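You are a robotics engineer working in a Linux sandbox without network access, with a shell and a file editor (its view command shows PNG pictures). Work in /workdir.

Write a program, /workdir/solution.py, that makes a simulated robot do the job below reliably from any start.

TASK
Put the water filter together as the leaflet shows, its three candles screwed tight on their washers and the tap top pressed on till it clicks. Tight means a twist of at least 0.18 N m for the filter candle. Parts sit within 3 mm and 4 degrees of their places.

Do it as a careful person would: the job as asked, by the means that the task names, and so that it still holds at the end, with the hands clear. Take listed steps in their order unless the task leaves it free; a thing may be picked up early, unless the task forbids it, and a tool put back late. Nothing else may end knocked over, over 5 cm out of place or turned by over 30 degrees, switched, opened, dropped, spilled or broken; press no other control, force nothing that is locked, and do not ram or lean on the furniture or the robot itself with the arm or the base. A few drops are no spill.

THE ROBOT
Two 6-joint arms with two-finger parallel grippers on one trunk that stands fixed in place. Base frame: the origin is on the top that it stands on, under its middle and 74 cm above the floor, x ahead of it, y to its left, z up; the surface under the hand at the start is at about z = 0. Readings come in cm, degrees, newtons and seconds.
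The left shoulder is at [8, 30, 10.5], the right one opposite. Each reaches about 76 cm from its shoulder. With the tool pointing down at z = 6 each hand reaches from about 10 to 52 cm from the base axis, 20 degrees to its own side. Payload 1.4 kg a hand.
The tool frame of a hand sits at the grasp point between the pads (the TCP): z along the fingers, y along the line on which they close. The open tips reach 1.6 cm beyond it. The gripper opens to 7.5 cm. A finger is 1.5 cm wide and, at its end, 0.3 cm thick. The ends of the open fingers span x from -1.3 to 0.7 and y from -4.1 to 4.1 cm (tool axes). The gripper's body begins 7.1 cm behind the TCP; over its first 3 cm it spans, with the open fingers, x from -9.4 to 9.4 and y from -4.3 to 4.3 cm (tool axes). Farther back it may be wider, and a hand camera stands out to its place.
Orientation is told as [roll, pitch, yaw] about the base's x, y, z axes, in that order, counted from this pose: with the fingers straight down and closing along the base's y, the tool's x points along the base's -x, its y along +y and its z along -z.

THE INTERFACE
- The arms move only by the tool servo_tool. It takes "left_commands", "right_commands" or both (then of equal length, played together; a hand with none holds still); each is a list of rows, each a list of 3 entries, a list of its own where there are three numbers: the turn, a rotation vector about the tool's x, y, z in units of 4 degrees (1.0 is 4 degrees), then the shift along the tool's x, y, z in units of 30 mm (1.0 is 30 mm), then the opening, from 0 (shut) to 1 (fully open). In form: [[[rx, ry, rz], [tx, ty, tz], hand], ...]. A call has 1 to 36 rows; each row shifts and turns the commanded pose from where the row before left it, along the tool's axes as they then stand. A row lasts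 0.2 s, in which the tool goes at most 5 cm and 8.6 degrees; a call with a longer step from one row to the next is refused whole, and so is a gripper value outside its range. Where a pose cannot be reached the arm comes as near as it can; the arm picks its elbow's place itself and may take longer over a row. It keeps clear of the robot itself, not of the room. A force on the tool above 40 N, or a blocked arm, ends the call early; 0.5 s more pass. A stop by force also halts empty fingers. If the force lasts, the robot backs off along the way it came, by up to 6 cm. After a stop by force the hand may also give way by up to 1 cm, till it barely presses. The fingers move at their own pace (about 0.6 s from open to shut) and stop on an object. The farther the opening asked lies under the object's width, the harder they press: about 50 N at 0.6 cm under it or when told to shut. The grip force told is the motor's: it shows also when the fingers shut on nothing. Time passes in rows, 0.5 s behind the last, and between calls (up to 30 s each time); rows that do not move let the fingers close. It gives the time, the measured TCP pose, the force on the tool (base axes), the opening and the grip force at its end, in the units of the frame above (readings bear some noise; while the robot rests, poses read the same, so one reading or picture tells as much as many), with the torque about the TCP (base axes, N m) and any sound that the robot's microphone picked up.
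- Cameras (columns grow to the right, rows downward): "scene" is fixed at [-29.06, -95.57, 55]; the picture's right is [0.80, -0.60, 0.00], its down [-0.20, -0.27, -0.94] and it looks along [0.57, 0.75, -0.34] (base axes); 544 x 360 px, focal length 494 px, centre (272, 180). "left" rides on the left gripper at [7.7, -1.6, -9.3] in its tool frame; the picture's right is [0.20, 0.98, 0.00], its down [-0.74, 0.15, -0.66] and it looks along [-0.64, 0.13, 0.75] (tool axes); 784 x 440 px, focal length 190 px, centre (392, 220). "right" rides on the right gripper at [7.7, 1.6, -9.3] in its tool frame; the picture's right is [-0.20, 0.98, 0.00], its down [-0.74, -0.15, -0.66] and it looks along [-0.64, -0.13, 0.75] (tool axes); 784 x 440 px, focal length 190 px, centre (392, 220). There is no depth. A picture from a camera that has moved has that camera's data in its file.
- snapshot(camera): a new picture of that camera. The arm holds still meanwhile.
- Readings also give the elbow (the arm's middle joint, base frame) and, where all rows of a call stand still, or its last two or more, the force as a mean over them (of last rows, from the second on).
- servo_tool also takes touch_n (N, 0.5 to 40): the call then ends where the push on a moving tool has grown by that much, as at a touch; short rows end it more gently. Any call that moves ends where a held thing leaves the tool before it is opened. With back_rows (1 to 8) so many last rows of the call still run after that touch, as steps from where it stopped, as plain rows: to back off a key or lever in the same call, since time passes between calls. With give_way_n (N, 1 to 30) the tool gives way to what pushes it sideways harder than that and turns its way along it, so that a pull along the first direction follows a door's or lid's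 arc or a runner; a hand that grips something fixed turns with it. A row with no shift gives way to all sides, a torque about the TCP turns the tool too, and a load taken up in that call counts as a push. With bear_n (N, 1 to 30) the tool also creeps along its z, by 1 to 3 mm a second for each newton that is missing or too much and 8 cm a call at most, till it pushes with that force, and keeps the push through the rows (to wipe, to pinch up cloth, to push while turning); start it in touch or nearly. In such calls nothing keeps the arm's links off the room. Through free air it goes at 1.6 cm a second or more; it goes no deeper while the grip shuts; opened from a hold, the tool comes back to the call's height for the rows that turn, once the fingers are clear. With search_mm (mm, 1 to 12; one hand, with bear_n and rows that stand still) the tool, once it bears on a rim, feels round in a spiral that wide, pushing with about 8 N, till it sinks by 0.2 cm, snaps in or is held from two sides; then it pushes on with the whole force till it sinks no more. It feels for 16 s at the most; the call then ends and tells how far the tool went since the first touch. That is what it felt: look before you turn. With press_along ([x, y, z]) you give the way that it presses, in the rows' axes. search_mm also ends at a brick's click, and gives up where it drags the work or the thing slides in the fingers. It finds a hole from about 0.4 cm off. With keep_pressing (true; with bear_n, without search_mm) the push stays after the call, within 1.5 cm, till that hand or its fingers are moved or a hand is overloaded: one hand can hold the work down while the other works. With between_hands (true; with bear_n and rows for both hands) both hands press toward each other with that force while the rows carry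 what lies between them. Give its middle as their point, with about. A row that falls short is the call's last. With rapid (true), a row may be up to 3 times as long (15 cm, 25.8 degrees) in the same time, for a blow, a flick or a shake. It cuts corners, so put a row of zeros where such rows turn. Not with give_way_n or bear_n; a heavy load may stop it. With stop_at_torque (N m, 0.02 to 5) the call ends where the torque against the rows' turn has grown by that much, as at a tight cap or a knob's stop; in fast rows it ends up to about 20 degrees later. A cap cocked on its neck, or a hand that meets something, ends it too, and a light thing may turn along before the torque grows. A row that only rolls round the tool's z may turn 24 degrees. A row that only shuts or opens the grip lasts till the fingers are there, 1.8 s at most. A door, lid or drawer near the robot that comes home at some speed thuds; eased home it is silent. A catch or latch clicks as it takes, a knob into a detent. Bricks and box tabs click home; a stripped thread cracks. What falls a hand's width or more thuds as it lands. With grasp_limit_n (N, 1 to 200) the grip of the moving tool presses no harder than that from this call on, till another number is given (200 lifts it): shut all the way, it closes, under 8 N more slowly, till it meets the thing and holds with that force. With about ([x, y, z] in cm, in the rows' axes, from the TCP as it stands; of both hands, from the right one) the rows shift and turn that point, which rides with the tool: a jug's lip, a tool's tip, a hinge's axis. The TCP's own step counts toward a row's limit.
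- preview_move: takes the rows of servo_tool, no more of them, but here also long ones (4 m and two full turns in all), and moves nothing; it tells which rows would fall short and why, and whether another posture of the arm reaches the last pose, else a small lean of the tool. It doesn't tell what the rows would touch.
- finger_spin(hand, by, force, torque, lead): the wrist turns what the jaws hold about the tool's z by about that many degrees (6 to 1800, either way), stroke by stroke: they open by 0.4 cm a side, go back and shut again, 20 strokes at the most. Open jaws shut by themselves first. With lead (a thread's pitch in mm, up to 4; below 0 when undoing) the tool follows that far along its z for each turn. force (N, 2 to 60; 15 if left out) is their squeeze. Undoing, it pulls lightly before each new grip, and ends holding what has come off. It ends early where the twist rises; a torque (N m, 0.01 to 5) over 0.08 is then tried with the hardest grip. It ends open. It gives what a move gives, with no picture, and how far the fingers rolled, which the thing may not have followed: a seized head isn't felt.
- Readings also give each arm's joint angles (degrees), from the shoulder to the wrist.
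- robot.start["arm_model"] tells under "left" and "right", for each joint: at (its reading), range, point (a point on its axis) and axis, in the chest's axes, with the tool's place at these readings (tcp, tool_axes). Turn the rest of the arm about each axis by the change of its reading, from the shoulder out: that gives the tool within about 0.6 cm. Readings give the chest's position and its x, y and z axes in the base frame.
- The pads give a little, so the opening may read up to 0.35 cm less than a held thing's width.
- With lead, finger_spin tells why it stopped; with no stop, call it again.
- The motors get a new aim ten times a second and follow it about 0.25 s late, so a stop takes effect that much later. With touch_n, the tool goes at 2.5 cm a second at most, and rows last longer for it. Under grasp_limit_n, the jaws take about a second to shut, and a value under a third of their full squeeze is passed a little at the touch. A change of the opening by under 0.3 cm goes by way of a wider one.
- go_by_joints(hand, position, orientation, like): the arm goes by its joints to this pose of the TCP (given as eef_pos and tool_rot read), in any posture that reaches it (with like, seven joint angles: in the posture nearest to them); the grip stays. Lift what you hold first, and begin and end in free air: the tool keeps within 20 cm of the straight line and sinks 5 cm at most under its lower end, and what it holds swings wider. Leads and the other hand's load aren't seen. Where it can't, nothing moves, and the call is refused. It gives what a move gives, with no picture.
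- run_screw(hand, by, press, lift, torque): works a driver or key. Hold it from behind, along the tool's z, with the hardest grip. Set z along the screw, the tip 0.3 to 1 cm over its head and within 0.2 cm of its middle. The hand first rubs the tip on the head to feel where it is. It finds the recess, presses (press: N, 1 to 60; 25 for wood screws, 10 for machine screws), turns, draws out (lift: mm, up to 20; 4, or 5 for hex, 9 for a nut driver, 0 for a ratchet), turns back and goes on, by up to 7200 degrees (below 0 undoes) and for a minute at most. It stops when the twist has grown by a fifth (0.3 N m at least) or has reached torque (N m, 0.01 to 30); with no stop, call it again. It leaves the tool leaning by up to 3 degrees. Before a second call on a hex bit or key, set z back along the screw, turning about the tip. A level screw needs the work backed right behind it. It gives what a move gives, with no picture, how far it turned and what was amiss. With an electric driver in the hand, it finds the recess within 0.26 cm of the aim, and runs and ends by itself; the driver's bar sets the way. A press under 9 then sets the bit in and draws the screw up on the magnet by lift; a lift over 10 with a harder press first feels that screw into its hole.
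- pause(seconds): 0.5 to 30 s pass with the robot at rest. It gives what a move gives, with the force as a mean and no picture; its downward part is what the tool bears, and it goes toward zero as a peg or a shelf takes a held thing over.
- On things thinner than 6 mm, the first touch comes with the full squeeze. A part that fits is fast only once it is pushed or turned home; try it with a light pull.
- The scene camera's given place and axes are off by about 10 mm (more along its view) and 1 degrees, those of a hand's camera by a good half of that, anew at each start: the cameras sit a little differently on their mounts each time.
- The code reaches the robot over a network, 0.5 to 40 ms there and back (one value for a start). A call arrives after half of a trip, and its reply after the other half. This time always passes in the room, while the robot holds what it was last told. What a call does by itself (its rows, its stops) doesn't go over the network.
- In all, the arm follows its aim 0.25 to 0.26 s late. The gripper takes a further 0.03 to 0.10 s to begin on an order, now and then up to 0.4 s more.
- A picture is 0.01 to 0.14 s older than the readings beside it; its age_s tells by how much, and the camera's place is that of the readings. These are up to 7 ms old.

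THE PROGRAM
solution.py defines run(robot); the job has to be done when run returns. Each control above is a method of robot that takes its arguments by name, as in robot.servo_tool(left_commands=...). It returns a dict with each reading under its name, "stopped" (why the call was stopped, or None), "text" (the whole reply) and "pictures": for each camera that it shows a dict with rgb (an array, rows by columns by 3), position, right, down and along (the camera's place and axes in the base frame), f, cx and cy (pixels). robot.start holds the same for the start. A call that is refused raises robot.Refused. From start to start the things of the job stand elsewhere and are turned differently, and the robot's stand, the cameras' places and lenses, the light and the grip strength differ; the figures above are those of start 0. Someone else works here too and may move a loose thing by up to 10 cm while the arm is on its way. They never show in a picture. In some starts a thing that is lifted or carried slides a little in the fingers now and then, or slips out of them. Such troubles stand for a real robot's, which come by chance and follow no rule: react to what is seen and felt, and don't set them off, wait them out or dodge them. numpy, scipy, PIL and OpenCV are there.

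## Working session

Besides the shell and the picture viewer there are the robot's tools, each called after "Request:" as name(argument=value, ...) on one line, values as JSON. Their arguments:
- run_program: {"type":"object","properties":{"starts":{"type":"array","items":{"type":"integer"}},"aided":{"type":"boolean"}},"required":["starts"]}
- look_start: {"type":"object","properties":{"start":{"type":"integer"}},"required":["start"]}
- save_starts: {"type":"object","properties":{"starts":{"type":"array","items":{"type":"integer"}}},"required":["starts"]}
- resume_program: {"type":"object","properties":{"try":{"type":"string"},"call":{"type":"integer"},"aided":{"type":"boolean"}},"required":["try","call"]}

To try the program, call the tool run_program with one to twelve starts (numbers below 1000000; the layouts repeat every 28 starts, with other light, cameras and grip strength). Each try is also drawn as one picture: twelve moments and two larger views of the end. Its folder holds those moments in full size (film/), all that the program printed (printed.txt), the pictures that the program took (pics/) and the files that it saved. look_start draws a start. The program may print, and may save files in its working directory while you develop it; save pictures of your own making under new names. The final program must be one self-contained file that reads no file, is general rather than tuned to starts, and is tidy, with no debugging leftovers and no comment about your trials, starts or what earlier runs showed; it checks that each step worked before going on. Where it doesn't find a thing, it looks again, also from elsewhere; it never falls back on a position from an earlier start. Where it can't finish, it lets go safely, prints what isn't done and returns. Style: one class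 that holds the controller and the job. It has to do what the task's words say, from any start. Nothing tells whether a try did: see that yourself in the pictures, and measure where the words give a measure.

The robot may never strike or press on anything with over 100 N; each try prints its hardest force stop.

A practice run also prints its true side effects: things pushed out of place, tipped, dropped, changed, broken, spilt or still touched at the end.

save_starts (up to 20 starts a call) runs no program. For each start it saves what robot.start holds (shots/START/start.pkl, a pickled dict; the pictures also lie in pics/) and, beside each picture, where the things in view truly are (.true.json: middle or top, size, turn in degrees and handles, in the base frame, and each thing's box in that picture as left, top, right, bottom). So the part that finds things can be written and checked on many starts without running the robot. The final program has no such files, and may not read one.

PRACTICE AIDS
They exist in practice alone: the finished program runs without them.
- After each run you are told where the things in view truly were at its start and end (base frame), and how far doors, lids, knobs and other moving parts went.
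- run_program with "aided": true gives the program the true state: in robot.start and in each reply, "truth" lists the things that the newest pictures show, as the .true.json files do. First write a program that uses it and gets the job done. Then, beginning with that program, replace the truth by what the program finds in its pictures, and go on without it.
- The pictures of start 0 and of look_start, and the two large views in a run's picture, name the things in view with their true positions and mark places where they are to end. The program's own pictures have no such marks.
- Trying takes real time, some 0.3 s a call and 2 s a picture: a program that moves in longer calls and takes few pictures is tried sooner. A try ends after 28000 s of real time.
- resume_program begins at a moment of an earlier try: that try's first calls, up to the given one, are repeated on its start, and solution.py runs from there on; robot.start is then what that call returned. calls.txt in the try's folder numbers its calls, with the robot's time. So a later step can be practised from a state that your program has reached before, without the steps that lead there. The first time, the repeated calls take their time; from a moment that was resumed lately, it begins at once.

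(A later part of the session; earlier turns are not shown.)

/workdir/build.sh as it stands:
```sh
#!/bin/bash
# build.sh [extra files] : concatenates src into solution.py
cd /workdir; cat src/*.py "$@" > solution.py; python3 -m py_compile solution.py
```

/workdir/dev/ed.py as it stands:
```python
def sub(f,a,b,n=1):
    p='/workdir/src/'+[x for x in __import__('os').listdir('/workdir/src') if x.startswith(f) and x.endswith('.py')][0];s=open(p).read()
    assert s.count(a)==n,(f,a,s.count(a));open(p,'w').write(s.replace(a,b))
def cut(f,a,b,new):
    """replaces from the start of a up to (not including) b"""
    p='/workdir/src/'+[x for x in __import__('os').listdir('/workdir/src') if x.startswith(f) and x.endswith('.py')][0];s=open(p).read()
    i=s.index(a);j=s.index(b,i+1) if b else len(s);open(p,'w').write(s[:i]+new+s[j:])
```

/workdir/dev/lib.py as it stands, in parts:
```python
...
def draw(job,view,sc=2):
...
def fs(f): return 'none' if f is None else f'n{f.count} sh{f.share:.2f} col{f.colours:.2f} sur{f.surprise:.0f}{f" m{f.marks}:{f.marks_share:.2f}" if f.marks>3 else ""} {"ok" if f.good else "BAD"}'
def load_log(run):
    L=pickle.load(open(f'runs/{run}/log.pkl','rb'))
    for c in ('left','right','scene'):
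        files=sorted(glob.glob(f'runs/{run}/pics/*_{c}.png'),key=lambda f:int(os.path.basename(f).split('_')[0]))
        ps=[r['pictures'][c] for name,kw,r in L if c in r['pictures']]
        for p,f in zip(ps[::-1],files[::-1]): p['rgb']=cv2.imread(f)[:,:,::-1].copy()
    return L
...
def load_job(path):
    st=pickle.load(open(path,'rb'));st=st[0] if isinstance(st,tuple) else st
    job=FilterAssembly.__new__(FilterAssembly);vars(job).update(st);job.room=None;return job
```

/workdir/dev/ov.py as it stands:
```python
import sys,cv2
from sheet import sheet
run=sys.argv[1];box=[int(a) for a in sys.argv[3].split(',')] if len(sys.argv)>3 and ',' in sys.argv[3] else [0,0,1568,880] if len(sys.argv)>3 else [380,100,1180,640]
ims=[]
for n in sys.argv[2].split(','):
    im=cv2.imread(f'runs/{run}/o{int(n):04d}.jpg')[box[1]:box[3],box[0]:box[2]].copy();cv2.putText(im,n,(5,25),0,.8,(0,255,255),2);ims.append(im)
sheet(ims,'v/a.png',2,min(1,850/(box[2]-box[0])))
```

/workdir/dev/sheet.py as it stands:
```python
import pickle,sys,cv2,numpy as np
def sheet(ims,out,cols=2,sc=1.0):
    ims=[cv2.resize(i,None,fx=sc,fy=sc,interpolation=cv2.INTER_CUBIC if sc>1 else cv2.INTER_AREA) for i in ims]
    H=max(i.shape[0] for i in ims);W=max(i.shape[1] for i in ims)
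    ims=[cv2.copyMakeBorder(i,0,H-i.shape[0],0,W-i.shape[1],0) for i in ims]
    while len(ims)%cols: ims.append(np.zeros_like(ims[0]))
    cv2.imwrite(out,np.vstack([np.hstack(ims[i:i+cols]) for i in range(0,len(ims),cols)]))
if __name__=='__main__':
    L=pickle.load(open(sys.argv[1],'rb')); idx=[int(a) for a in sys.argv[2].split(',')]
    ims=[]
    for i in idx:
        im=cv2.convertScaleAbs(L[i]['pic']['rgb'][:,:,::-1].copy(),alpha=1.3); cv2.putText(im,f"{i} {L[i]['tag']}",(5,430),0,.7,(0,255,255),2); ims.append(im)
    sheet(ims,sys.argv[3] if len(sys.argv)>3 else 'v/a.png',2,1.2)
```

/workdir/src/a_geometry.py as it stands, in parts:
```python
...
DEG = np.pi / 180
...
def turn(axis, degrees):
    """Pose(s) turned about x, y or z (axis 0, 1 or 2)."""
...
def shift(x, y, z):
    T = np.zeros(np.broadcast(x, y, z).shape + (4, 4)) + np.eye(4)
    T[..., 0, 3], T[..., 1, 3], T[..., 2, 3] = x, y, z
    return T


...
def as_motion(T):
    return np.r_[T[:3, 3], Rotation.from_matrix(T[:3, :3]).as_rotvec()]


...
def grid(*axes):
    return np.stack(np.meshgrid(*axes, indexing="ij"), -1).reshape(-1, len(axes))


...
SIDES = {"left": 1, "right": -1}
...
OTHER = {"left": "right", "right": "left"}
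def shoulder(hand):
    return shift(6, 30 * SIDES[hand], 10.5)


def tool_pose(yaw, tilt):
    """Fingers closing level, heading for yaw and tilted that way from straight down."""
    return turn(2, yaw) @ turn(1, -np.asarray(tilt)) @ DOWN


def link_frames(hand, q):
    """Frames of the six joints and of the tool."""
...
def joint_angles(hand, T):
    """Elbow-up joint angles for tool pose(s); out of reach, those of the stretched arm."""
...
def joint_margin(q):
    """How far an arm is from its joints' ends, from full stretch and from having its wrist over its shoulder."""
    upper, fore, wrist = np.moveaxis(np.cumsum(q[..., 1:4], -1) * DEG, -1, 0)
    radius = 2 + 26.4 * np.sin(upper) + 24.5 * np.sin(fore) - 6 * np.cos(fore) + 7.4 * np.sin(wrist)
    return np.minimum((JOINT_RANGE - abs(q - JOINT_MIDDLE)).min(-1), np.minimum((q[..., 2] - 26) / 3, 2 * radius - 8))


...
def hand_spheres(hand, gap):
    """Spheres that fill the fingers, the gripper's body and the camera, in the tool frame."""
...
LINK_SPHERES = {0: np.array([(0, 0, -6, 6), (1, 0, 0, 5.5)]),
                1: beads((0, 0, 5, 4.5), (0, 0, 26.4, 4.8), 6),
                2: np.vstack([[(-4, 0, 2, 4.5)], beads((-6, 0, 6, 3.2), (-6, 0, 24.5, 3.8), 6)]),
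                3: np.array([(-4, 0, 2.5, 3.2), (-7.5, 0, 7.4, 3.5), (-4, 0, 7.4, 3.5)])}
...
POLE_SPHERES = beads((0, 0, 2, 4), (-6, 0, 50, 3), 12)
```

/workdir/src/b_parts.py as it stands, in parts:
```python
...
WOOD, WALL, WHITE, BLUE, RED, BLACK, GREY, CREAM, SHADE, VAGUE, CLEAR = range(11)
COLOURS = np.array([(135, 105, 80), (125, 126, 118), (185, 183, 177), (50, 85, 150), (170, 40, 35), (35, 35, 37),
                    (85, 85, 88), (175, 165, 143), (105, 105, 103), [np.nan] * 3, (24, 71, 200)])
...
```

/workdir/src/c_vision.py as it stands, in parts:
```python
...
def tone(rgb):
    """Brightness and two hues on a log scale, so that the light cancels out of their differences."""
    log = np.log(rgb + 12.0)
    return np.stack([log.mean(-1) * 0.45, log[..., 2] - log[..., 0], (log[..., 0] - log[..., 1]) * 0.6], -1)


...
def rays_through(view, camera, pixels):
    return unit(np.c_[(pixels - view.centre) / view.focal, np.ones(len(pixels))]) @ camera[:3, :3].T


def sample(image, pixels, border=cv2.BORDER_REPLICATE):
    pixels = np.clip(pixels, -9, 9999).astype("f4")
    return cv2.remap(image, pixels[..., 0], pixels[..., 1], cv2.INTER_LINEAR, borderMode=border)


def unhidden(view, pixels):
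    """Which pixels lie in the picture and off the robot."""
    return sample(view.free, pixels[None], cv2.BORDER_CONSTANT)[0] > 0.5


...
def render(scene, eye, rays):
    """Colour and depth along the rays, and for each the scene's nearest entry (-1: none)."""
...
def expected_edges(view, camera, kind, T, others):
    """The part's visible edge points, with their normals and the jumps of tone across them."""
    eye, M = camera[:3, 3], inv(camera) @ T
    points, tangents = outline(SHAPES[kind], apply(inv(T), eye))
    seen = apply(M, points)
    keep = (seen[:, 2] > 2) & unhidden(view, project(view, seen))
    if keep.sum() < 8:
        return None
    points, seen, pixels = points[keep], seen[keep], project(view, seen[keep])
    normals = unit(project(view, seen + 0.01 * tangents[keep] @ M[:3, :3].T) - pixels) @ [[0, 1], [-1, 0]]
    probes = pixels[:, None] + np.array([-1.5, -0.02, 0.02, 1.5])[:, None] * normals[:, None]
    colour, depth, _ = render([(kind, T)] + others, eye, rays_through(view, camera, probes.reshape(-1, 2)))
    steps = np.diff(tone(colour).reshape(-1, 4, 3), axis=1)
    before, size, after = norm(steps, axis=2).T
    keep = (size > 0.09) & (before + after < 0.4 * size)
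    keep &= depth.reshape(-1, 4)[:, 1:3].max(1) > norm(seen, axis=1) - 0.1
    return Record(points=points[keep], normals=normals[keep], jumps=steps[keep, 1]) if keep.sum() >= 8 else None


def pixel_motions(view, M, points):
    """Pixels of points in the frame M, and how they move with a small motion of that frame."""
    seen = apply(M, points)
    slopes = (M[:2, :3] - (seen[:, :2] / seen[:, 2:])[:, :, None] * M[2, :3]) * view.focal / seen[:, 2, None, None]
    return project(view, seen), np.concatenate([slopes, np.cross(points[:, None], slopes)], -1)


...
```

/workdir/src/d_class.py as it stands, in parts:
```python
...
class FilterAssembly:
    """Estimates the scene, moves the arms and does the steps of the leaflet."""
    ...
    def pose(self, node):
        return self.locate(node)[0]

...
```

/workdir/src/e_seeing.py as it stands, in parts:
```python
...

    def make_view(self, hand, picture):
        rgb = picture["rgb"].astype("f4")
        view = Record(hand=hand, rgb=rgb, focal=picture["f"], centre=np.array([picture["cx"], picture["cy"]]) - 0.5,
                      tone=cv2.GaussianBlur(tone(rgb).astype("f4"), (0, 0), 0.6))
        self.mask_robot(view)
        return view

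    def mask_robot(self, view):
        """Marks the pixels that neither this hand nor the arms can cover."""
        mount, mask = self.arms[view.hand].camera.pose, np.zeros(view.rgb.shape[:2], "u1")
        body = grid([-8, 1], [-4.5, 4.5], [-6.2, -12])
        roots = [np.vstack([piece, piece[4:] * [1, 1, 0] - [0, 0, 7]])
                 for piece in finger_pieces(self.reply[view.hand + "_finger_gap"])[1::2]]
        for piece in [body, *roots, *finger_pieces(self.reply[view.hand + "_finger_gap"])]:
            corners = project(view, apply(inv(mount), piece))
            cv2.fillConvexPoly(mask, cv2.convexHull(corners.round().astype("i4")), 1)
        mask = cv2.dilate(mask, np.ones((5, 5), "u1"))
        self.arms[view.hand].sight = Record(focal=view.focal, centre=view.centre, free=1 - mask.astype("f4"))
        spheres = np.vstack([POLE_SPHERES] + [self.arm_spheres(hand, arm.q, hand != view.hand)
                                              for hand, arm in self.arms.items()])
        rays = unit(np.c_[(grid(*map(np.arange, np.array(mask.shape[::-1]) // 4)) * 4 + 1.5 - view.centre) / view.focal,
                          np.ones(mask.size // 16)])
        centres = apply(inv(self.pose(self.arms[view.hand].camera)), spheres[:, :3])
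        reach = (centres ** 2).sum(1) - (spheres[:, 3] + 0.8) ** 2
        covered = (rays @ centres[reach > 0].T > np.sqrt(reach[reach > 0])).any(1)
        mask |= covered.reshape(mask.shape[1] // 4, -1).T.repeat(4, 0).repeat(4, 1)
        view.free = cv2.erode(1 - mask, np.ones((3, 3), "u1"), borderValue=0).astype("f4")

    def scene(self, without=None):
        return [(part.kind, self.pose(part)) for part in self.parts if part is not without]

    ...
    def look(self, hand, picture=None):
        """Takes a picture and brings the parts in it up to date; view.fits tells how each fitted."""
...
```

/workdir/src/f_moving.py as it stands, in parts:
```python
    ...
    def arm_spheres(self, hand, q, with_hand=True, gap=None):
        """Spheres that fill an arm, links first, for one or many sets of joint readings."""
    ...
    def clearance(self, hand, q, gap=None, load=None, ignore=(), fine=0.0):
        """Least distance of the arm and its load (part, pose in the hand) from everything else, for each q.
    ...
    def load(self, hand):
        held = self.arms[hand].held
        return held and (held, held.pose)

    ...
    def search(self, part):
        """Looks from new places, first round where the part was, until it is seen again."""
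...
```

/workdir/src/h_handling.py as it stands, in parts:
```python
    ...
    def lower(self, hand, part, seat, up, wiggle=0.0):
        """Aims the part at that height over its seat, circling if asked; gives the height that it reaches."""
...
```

View /workdir/v/a.png

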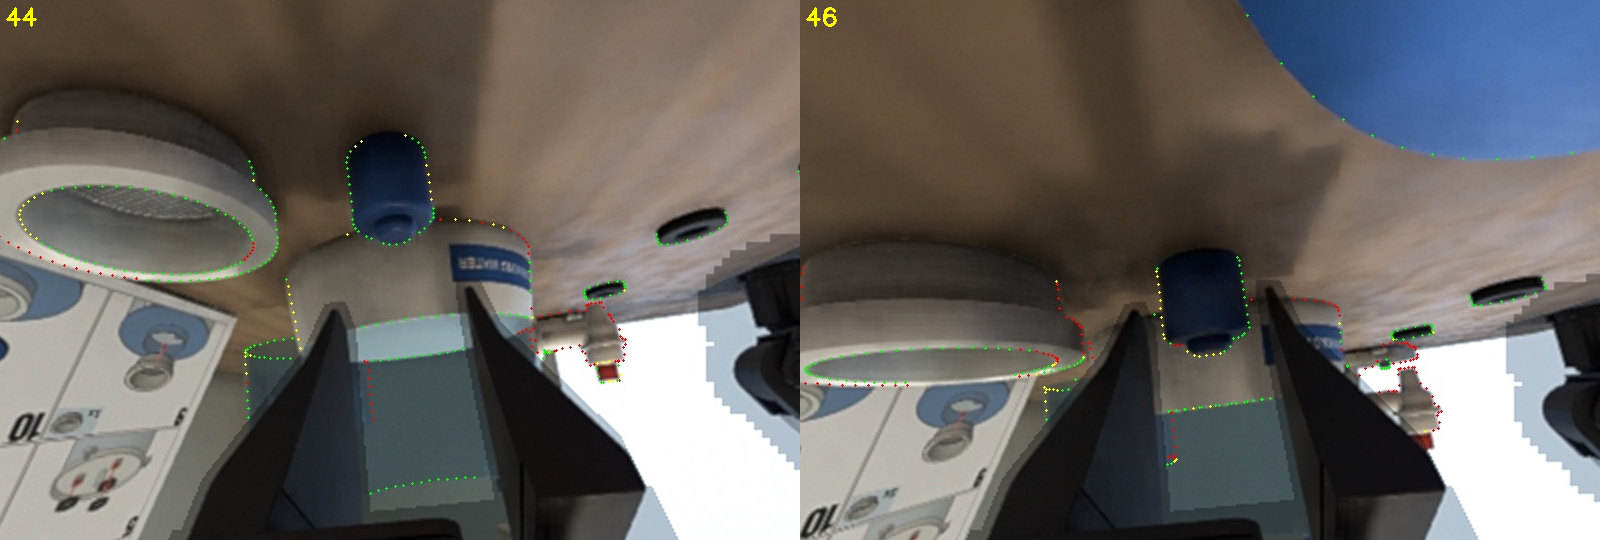

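```bash
cd /workdir && python3 dev/ov.py 019_start0 177,179,183,191
```

```text
(no output)
```

View /workdir/v/a.png

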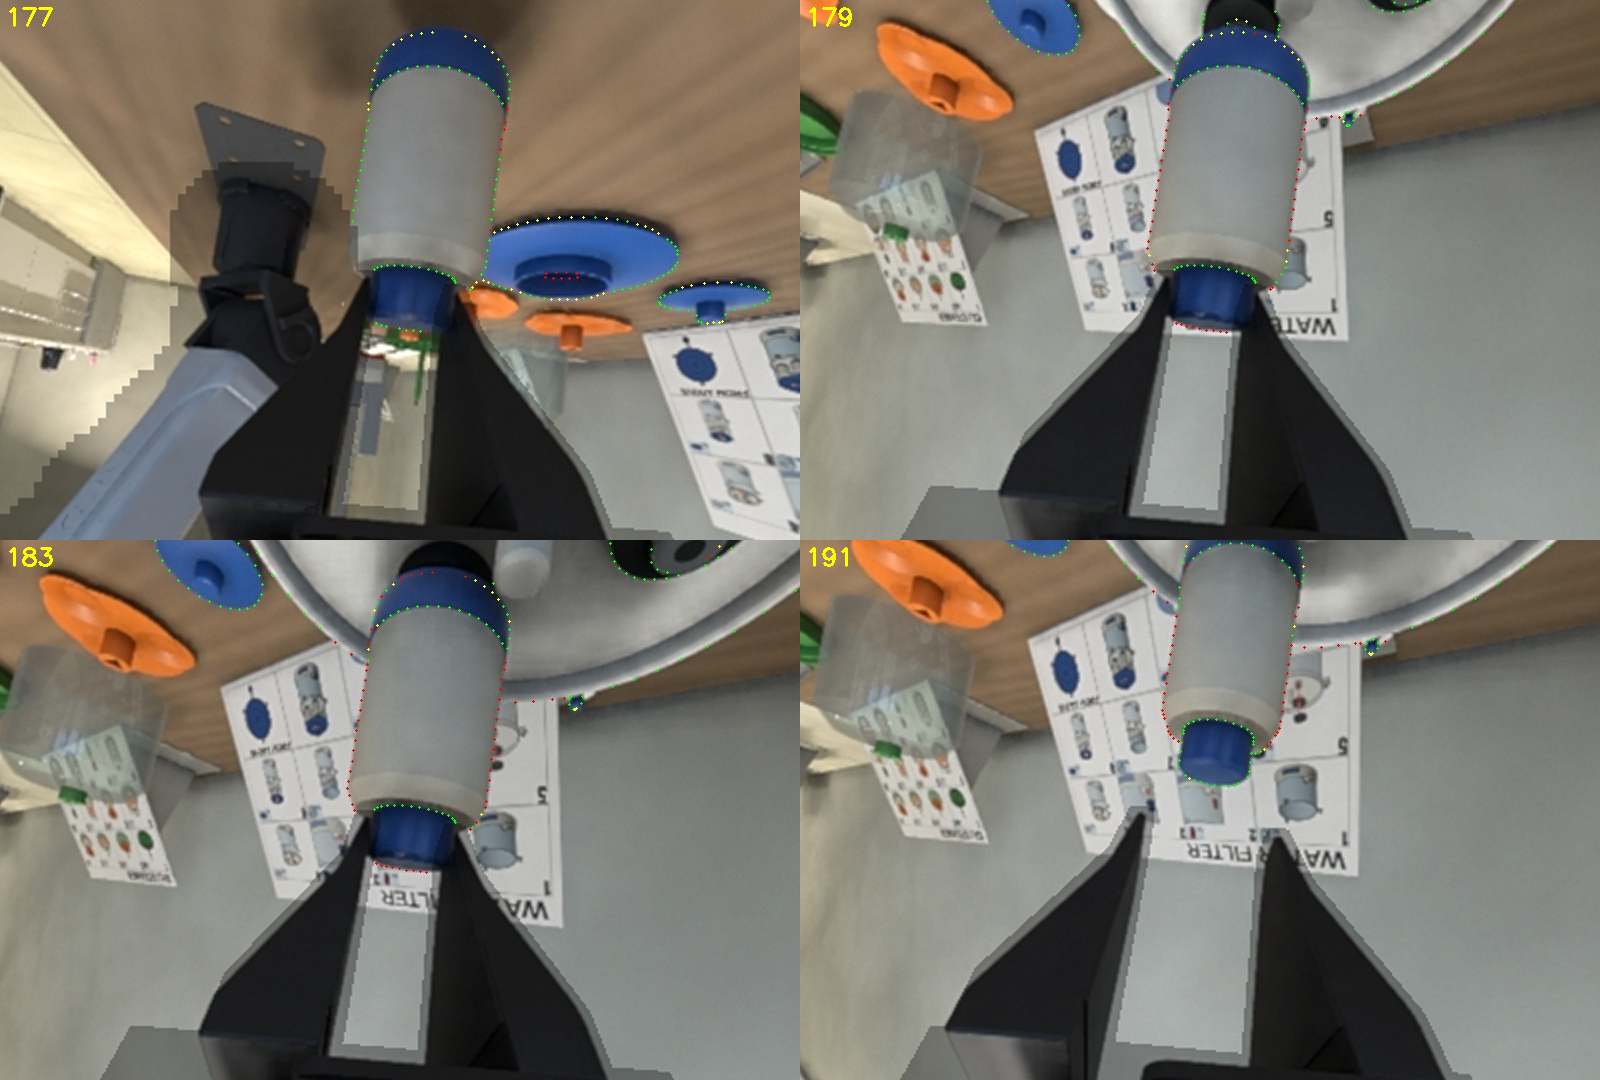

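```bash
cd /workdir && cat > dev/t11.py <<'E'
from lib import *
job=load_job('runs/019_start1/ck_end.pkl')
q=job.arms['left'].q;print(q)
S=job.arm_spheres('left',q[None])[0];links=sum(map(len,LINK_SPHERES.values()))
D=norm(S[links:,None,:3]-S[:8,:3],axis=-1)-S[links:,None,3]-S[:8,3]
for i in np.argsort(D.ravel())[:8]:
    a,b=np.unravel_index(i,D.shape);print(a,b,D[a,b],S[links+a],hand_spheres('left',4.56)[a],S[b])
print(job.clearance('left',q[None],fine=1.4))
E
python3 dev/t11.py; ls dev; grep -n "preview" dev/*.py | head
```

```text
[ -2.24 -44.69 145.9   66.44 -20.2  -54.43]
54 1 1.476956912423093 [13.61 31.47 14.7   2.  ] [-1.   2.9 -8.3  2. ] [ 5.89 29.68 10.49  5.5 ]
8 1 1.8267601797261843 [13.71 32.59 11.67  1.1 ] [-0.4   3.58 -5.2   1.1 ] [ 5.89 29.68 10.49  5.5 ]
7 1 2.354905957024643 [14.12 32.75 10.59  0.93] [-0.23  3.38 -4.07  0.93] [ 5.89 29.68 10.49  5.5 ]
59 1 2.6581729465566184 [11.31 21.48 12.04  1.8 ] [  8.4  -1.6 -10.2   1.8] [ 5.89 29.68 10.49  5.5 ]
6 1 3.0155990571212996 [14.54 32.91  9.52  0.77] [-0.07  3.18 -2.93  0.77] [ 5.89 29.68 10.49  5.5 ]
53 1 3.3417040467354244 [15.86 29.63 14.75  2.  ] [-1.   0.  -8.3  2. ] [ 5.89 29.68 10.49  5.5 ]
58 1 3.625396580635888 [12.3  22.71 13.11  0.7 ] [  6.5  -1.6 -10.4   0.7] [ 5.89 29.68 10.49  5.5 ]
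57 1 3.7450020084436257 [13.11 23.74 13.84  0.7 ] [  5.    -1.6  -10.43   0.7 ] [ 5.89 29.68 10.49  5.5 ]
[1.35]
ba.pkl
ba.py
col.py
ed.py
err.py
err2.py
finger.py
fit0.py
harness.py
k.py
kin.py
layouts.py
layouts2.py
lib.py
mounts.pkl
n.sh
ov.py
rect.py
shapes0.py
sheet.py
sv.py
t1.py
t10.py
t11.py
t2.py
t3.py
t4.py
t5.py
t6.py
t7.py
t8.py
t9.py
vis0.py
x1.py
x2.py
x3.py
x4.py
x5.py
x6.py
x_lib.py
zoom.py
```

```bash
cd /workdir && cat > dev/x7.py <<'E'
def run(robot):
    job=FilterAssembly(robot);rng=np.random.default_rng(0);out=[]
    links=sum(map(len,LINK_SPHERES.values()))
    for hand in SIDES:
        n=0
        while n<260:
            sw=rng.uniform(-100,100);near=n<170
            T=shift(*shoulder(hand)[:2,3],0)@turn(2,sw)@shift(rng.uniform(7,22) if near else rng.uniform(20,60),0,rng.uniform(1,12) if near else rng.uniform(1,30))@tool_pose(rng.uniform(-100,100),rng.uniform(-10,55))
            q=joint_angles(hand,T)
            if joint_margin(q)<3: continue
            S=job.arm_spheres(hand,q[None])[0]
            own=(norm(S[links:,None,:3]-S[:8,:3],axis=-1)-S[links:,None,3]-S[:8,3]).min()
            B=np.vstack([POLE_SPHERES,job.arm_spheres(OTHER[hand],job.arms[OTHER[hand]].q)])
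            D=(norm(S[:,None,:3]-B[:,:3],axis=-1)-S[:,None,3]-B[:,3]);pole,oth=D[:,:12].min(),D[:,12:].min()
            if not -1<(own if near else min(pole,oth))<7: continue
            n+=1
            q0=job.arms[hand].q;mid=np.r_[q[0],q0[1:]]
            qs=np.vstack([np.linspace(q0,mid,5)[1:],np.linspace(mid,q,7)[1:]])
            P=link_frames(hand,qs)[6];steps=[as_motion(s) for s in inv([job.arms[hand].aim,*P[:-1]])@P]
            try: r=robot.preview_move(**{hand+'_commands':[[(s[3:]/(4*DEG)).tolist(),(s[:3]/3).tolist(),1.0] for s in steps]})
            except robot.Refused as e: r={'text':'REFUSED '+str(e)}
            out.append((hand,qs,own,pole,oth,r['text']))
    import pickle;pickle.dump(out,open('out.pkl','wb'))
E
./build.sh dev/x7.py
```

```text
(no output)
```

Request:
run_program(starts=[1], aided=true)

```text
start 1: the program ran to its end; ended at 17 s after 520 calls; force stops 0; side effects: none; picture: runs/020_start1/film.png
truly, at the start (base frame, cm): water filter base middle [36.8, 40.2, 8.8], turned -87.0 degrees; tap seal middle [19.7, 51.1, 1.3], turned 103.0 degrees; candle deck middle [31.7, 70.6, 2.1], turned -82.0 degrees; sealing washer middle [17.6, 22.4, 0.4], turned 89.0 degrees; sealing washer middle [35.4, 55.9, 0.4], turned -24.0 degrees; sealing washer middle [18.1, 38.3, 0.4], turned -37.0 degrees; upper tank middle [59.3, 60.7, 5.6], turned -94.0 degrees; filter lid middle [21.6, 9.6, 1.4], turned -90.0 degrees; strainer cup middle [40.2, 19.4, 1.4], turned 16.0 degrees; filler cap middle [42.5, 7.9, 1.5], turned 91.0 degrees; tap top middle [17.2, 32.0, 1.6], turned 13.0 degrees; filter candle middle [8.0, 60.9, 4.2], turned -34.0 degrees; filter candle middle [24.8, 23.4, 4.2], turned 168.0 degrees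; filter candle middle [5.1, 45.1, 4.2], turned 18.0 degrees; idli mould middle [22.9, -24.0, 2.1], turned -90.0 degrees; steamer dish middle [32.5, -41.0, 7.9], turned -90.0 degrees
truly, at the end (base frame, cm): water filter base middle [36.8, 40.2, 8.8], turned -87.0 degrees; tap seal middle [19.7, 51.1, 1.3], turned 103.0 degrees; candle deck middle [31.7, 70.6, 2.1], turned -82.0 degrees; sealing washer middle [17.6, 22.4, 0.4], turned 89.0 degrees; sealing washer middle [35.4, 55.9, 0.4], turned -24.0 degrees; sealing washer middle [18.1, 38.3, 0.4], turned -37.0 degrees; upper tank middle [59.3, 60.7, 5.6], turned -94.0 degrees; filter lid middle [21.6, 9.6, 1.4], turned -90.0 degrees; strainer cup middle [40.2, 19.4, 1.4], turned 16.0 degrees; filler cap middle [42.5, 7.9, 1.5], turned 91.0 degrees; tap top middle [17.2, 32.0, 1.6], turned 13.0 degrees; filter candle middle [8.0, 60.9, 4.2], turned -34.0 degrees; filter candle middle [24.8, 23.4, 4.2], turned 168.0 degrees; filter candle middle [5.1, 45.1, 4.2], turned 18.0 degrees; idli mould middle [22.9, -24.0, 2.1], turned -90.0 degrees; steamer dish middle [32.5, -41.0, 7.9], turned -90.0 degrees
```

```bash
cd /workdir && cat > dev/t11.py <<'E'
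from lib import *
import re,collections
O=pickle.load(open('runs/020_start1/out.pkl','rb'))
print(collections.Counter(re.sub(r'[-\d.]+','#',o[5])[:150] for o in O).most_common(8))
print(O[0][5]);print([o[5] for o in O if 'body' in o[5]][:3])
for name,sel in (('own',lambda o:min(o[3],o[4])>7),('pole',lambda o:o[2]>7 and o[4]>7),('other',lambda o:o[2]>7 and o[3]>7)):
    k={'own':2,'pole':3,'other':4}[name]
    for lo in range(-1,7):
        os_=[o for o in O if sel(o) and lo<=o[k]<lo+1]
        print(name,lo,len(os_),sum('short' in o[5] and 'row 10' in o[5].lower() or '10' in o[5] and 'short' in o[5] for o in os_))
E
python3 dev/t11.py | cut -c1-1500
```

```text
[('every row is in reach', 390), ("left hand would fall short: row # (row #: the arm would meet the robot's body; short by # cm and # degrees; no clear posture reaches the last pose fro", 28), ("right hand would fall short: row # (row #: the arm would meet the robot's body; short by # cm and # degrees; no clear posture reaches the last pose fr", 28), ("right hand would fall short: row #, #, #, #, #, #, # (row #: the arm would meet the robot's body; short by # cm and # degrees; another posture of the ", 9), ("left hand would fall short: row #, #, #, #, #, # (row #: the arm would meet the robot's body; short by # cm and # degrees; another posture of the arm ", 8), ("right hand would fall short: row #, #, #, #, #, #, # (row #: the arm would meet the robot's body; short by # cm and # degrees; no clear posture reache", 5), ("right hand would fall short: row #, # (row #: the arm would meet the robot's body; short by # cm and # degrees; no clear posture reaches the last pose", 5), ("left hand would fall short: row #, #, # (row #: the arm would meet the robot's body; short by # cm and # degrees; another posture of the arm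 reaches t", 4)]
every row is in reach
["left hand would fall short: row 10 (row 10: the arm would meet the robot's body; short by 1.1 cm and 2.0 degrees; no clear posture reaches the last pose from here; it does with the tool turned by [-14.0, 4.0, -4.0] degrees about the base axes)", "left hand would fall short: row 10 (row 10: the arm would meet the robot's body; short by 0.8 cm and 1.0 degrees; no clear posture reaches the last pose from here)", "left hand would fall short: row 10 (row 10: the arm would meet the robot's body; short by 1.3 cm and 15.0 degrees; no clear posture reaches the last pose from here)"]
own -1 40 30
own 0 45 18
own 1 26 4
own 2 45 3
own 3 47 2
own 4 38 0
own 5 23 0
own 6 34 0
pole -1 15 10
pole 0 15 3
pole 1 14 5
pole 2 14 1
pole 3 12 0
pole 4 12 0
pole 5 14 0
pole 6 8 0
other -1 0 0
other 0 1 0
other 1 2 0
other 2 4 0
other 3 5 1
other 4 6 0
other 5 10 0
other 6 2 0
```

```bash
cd /workdir && cat > dev/t11.py <<'E'
from lib import *
import re,collections
O=pickle.load(open('runs/020_start1/out.pkl','rb'))
job=load_job('runs/019_start1/ck_end.pkl')
for a in job.arms.values(): a.errors[:]=0;a.gap=7.5
links=sum(map(len,LINK_SPHERES.values()))
rows=[]
for hand,qs,own,pole,oth,text in O:
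    m=re.search(r'short: row ([\d, ]+) \(',text);bad=[int(x) for x in m.group(1).split(',')] if m else []
    if bad and bad!=[10]: continue
    S=job.arm_spheres(hand,qs[-1][None])[0]
    if min(pole,oth)>7:
        D=norm(S[links:,None,:3]-S[:8,:3],axis=-1)-S[links:,None,3]-S[:8,3];a,b=np.unravel_index(D.argmin(),D.shape)
        if bad and own>0.5: print('own',hand,round(own,1),hand_spheres(hand,7.5)[a],b,qs[-1].round(),re.search(r'short by [^;)]*',text).group(0))
    elif bad and min(pole,own)>-0.5:
        D=norm(S[:,None,:3]-POLE_SPHERES[:,:3],axis=-1)-S[:,None,3]-POLE_SPHERES[:,3];a,b=np.unravel_index(D.argmin(),D.shape)
        print('pole',hand,round(pole,1),round(oth,1),a-links,S[a],b,qs[-1].round(),re.search(r'short by [^;)]*',text).group(0))
E
python3 dev/t11.py | cut -c1-200
```

```text
own left 3.3 [-1.   2.9 -8.3  2. ] 1 [ 69. -35. 154.  44. -21. -50.] short by 0.8 cm and 6.0 degrees
pole left 5.9 29.0 31 [4.8  9.33 8.27 1.1 ] 1 [-77. -21. 144.  58.   3. -76.] short by 1.8 cm and 16.0 degrees
own left 1.0 [-1.  -2.9 -8.3  2. ] 1 [ 29. -39. 150.  61.  34.  77.] short by 0.4 cm and 1.0 degrees
own left 0.6 [-0.4   5.05 -5.2   1.1 ] 1 [ -7. -34. 149.  64. -32. -86.] short by 1.1 cm and 11.0 degrees
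own left 0.8 [-3.2   4.85 -5.2   1.1 ] 1 [  22.  -27.  150.   64.  -23. -106.] short by 1.2 cm and 11.0 degrees
own left 2.9 [-0.4  -5.05 -5.2   1.1 ] 0 [-49. -19. 148.  61.  41. 105.] short by 1.8 cm and 5.0 degrees
pole left 4.9 29.6 -2 [ 6.62  7.58 22.56  3.5 ] 4 [-88. -26. 138.  72.   1. -14.] short by 1.0 cm and 4.0 degrees
own left 1.4 [-3.2  -4.85 -5.2   1.1 ] 1 [-73. -25. 142.  71.  22. 111.] short by 2.8 cm and 9.0 degrees
pole left 0.2 22.8 42 [ 3.33  2.06 10.27  0.9 ] 2 [-84. -11. 137.  41.   2.  10.] short by 1.7 cm and 6.0 degrees
own right 0.5 [-0.4   5.05 -5.2   1.1 ] 1 [  3. -21. 144.  63.   6. -42.] short by 0.5 cm and 1.0 degrees
own right 2.1 [-3.2  -4.85 -5.2   1.1 ] 1 [-56. -25. 148.  61.  23. 101.] short by 1.6 cm and 10.0 degrees
own right 1.3 [-1.  -2.9 -8.3  2. ] 1 [-43. -26. 149.  56.  -0.  34.] short by 0.7 cm and 1.0 degrees
own right 2.9 [  8.4   1.6 -10.2   1.8] 0 [ 44. -37. 162.  18.  17.  20.] short by 1.8 cm and 7.0 degrees
pole right 6.3 32.3 -2 [ 7.64 -8.79 21.99  3.5 ] 4 [ 86. -31. 145.  61.  20.  75.] short by 1.5 cm and 8.0 degrees
own right 3.3 [  8.4   1.6 -10.2   1.8] 0 [ 64. -45. 160.  27.  28.  32.] short by 1.4 cm and 7.0 degrees
own right 0.9 [-0.4  -5.05 -5.2   1.1 ] 1 [-74. -27. 141.  66.  -0.  57.] short by 0.9 cm and 4.0 degrees
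pole right 6.6 33.1 -2 [  6.76 -10.67  17.74   3.5 ] 3 [ 88. -30. 151.  66.  45. 100.] short by 1.5 cm and 9.0 degrees
own right 1.4 [  8.4   1.6 -10.2   1.8] 1 [ 67. -25. 150.  46. -10. -44.] short by 0.9 cm and 3.0 degrees
own right 0.8 [-0.4   5.05 -5.2   1.1 ] 1 [-25. -38. 147.  62. -22. -67.] short by 0.5 cm and 3.0 degrees
pole right 1.4 14.8 8 [5.72 1.1  5.51 1.1 ] 1 [ 75.   4. 140.  -9. -33. -28.] short by 1.0 cm and 9.0 degrees
pole right 9.9 3.1 -10 [11.17 -9.29 34.49  4.5 ] 7 [ 76.  37.  73.  57. -46. -73.] short by 1.1 cm and 4.0 degrees
pole right 1.6 15.5 6 [5.5  1.47 6.97 0.77] 1 [ 80.  13. 110.  55.   1.  28.] short by 0.7 cm and 2.0 degrees
pole right 6.4 -0.4 -10 [ 8.24 -7.49 33.32  4.5 ] 7 [84. 44. 49. 54. 13. 19.] short by 1.8 cm and 3.0 degrees
pole right 6.8 -0.8 -10 [ 9.04 -6.98 32.88  4.5 ] 7 [82. 44. 57. 49.  3.  5.] short by 2.1 cm and 3.0 degrees
```

```bash
cd /workdir/dev && df -h /workdir | tail -1; du -sh ../runs; python3 - <<'E'
from ed import *
# ---- vision
cut('c_',"    steps = np.diff(tone(colour)","def pixel_motions",'''    tones = tone(colour).reshape(-1, 4, 3)
    before, size, after = norm(np.diff(tones, axis=1), axis=2).T
    keep = (size > 0.09) & (before + after < 0.4 * size)
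    keep &= depth.reshape(-1, 4)[:, 1:3].max(1) > norm(seen, axis=1) - 0.1
    # Beyond the table there may be anything: a window, a leaflet. The picture tells what.
    beyond = (colour == COLOURS[WALL]).all(1).reshape(-1, 4)[:, 1:3] & (kind != "tank")
    beside = sample(view.tone, pixels[:, None] + np.array([[-4], [4]]) * normals[:, None])
    beyond &= norm(beside - tones[:, 1:3], axis=2) > 0.1
    jumps = np.diff(np.where(beyond[..., None], beside, tones[:, 1:3]), axis=1)[:, 0]
    keep &= ~beyond.any(1) | (norm(jumps, axis=1) > 0.17)
    return Record(points=points[keep], normals=normals[keep], jumps=jumps[keep]) if keep.sum() >= 8 else None


''')
cut('e_',"    def make_view","    def mask_robot",'''    def make_view(self, hand, picture):
        """Prepares a picture, with its exposure evened out."""
        view = Record(hand=hand, rgb=picture["rgb"].astype("f4"), focal=picture["f"],
                      centre=np.array([picture["cx"], picture["cy"]]) - 0.5)
        self.mask_robot(view)
        camera, pixels = self.pose(self.arms[hand].camera), grid(*[np.arange(9.0, n, 22) for n in view.free.shape[::-1]])
        pixels = pixels[unhidden(view, pixels)]
        expected = render(self.scene(), camera[:3, 3], rays_through(view, camera, pixels))[0]
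        gains, near = expected.sum(1) / (sample(view.rgb, pixels[None])[0].sum(1) + 1), (expected != COLOURS[WALL]).any(1)
        view.rgb *= np.clip(np.nanmedian(gains[near] if near.sum() > 60 else gains), 0.75, 2)
        view.tone = cv2.GaussianBlur(tone(view.rgb).astype("f4"), (0, 0), 0.6)
        return view

''')
E
cd ..; cat > dev/t11.py <<'E'
from lib import *
job=load_job('runs/019_start2/ck_end.pkl');L=load_log('runs/019_start2'[5:]);job.reply=L[45][2]
for p in job.parts:p.missed=0
v=job.look('right',L[46][2]['pictures']['right'])
print(v.rgb.mean()/L[46][2]['pictures']['right']['rgb'].mean())
for p in job.parts: print(p.kind,fs(v.fits.get(p.at)))
print(v.rgb[195:205,385:395].mean((0,1)),tone(v.rgb[195:205,385:395].mean((0,1))),tone(COLOURS[BLUE]))
cv2.imwrite('v/a.png',draw(job,v))
E
python3 dev/t11.py
```

```text
/dev/vda        252G  3.4G   78G   5% /
1.8G	../runs
1.696428530420731
base n44 sh0.66 col0.94 sur1 m13:1.00 ok
deck n24 sh0.93 col0.88 sur0 ok
candle none
lid n18 sh1.00 col1.00 sur0 ok
cap n17 sh0.87 col1.00 sur0 ok
strainer n132 sh0.66 col0.67 sur2 ok
tap top n34 sh0.90 col0.77 sur3 ok
tank n18 sh0.52 col0.35 sur2 BAD
candle n45 sh0.88 col0.91 sur0 ok
candle none
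washer n13 sh1.00 col0.86 sur1 ok
washer n10 sh1.00 col1.00 sur1 ok
seal none
washer n10 sh1.00 col0.81 sur0 ok
[23.11 32.91 54.56] [ 1.73  0.64 -0.15] [ 2.07  0.96 -0.27]
```

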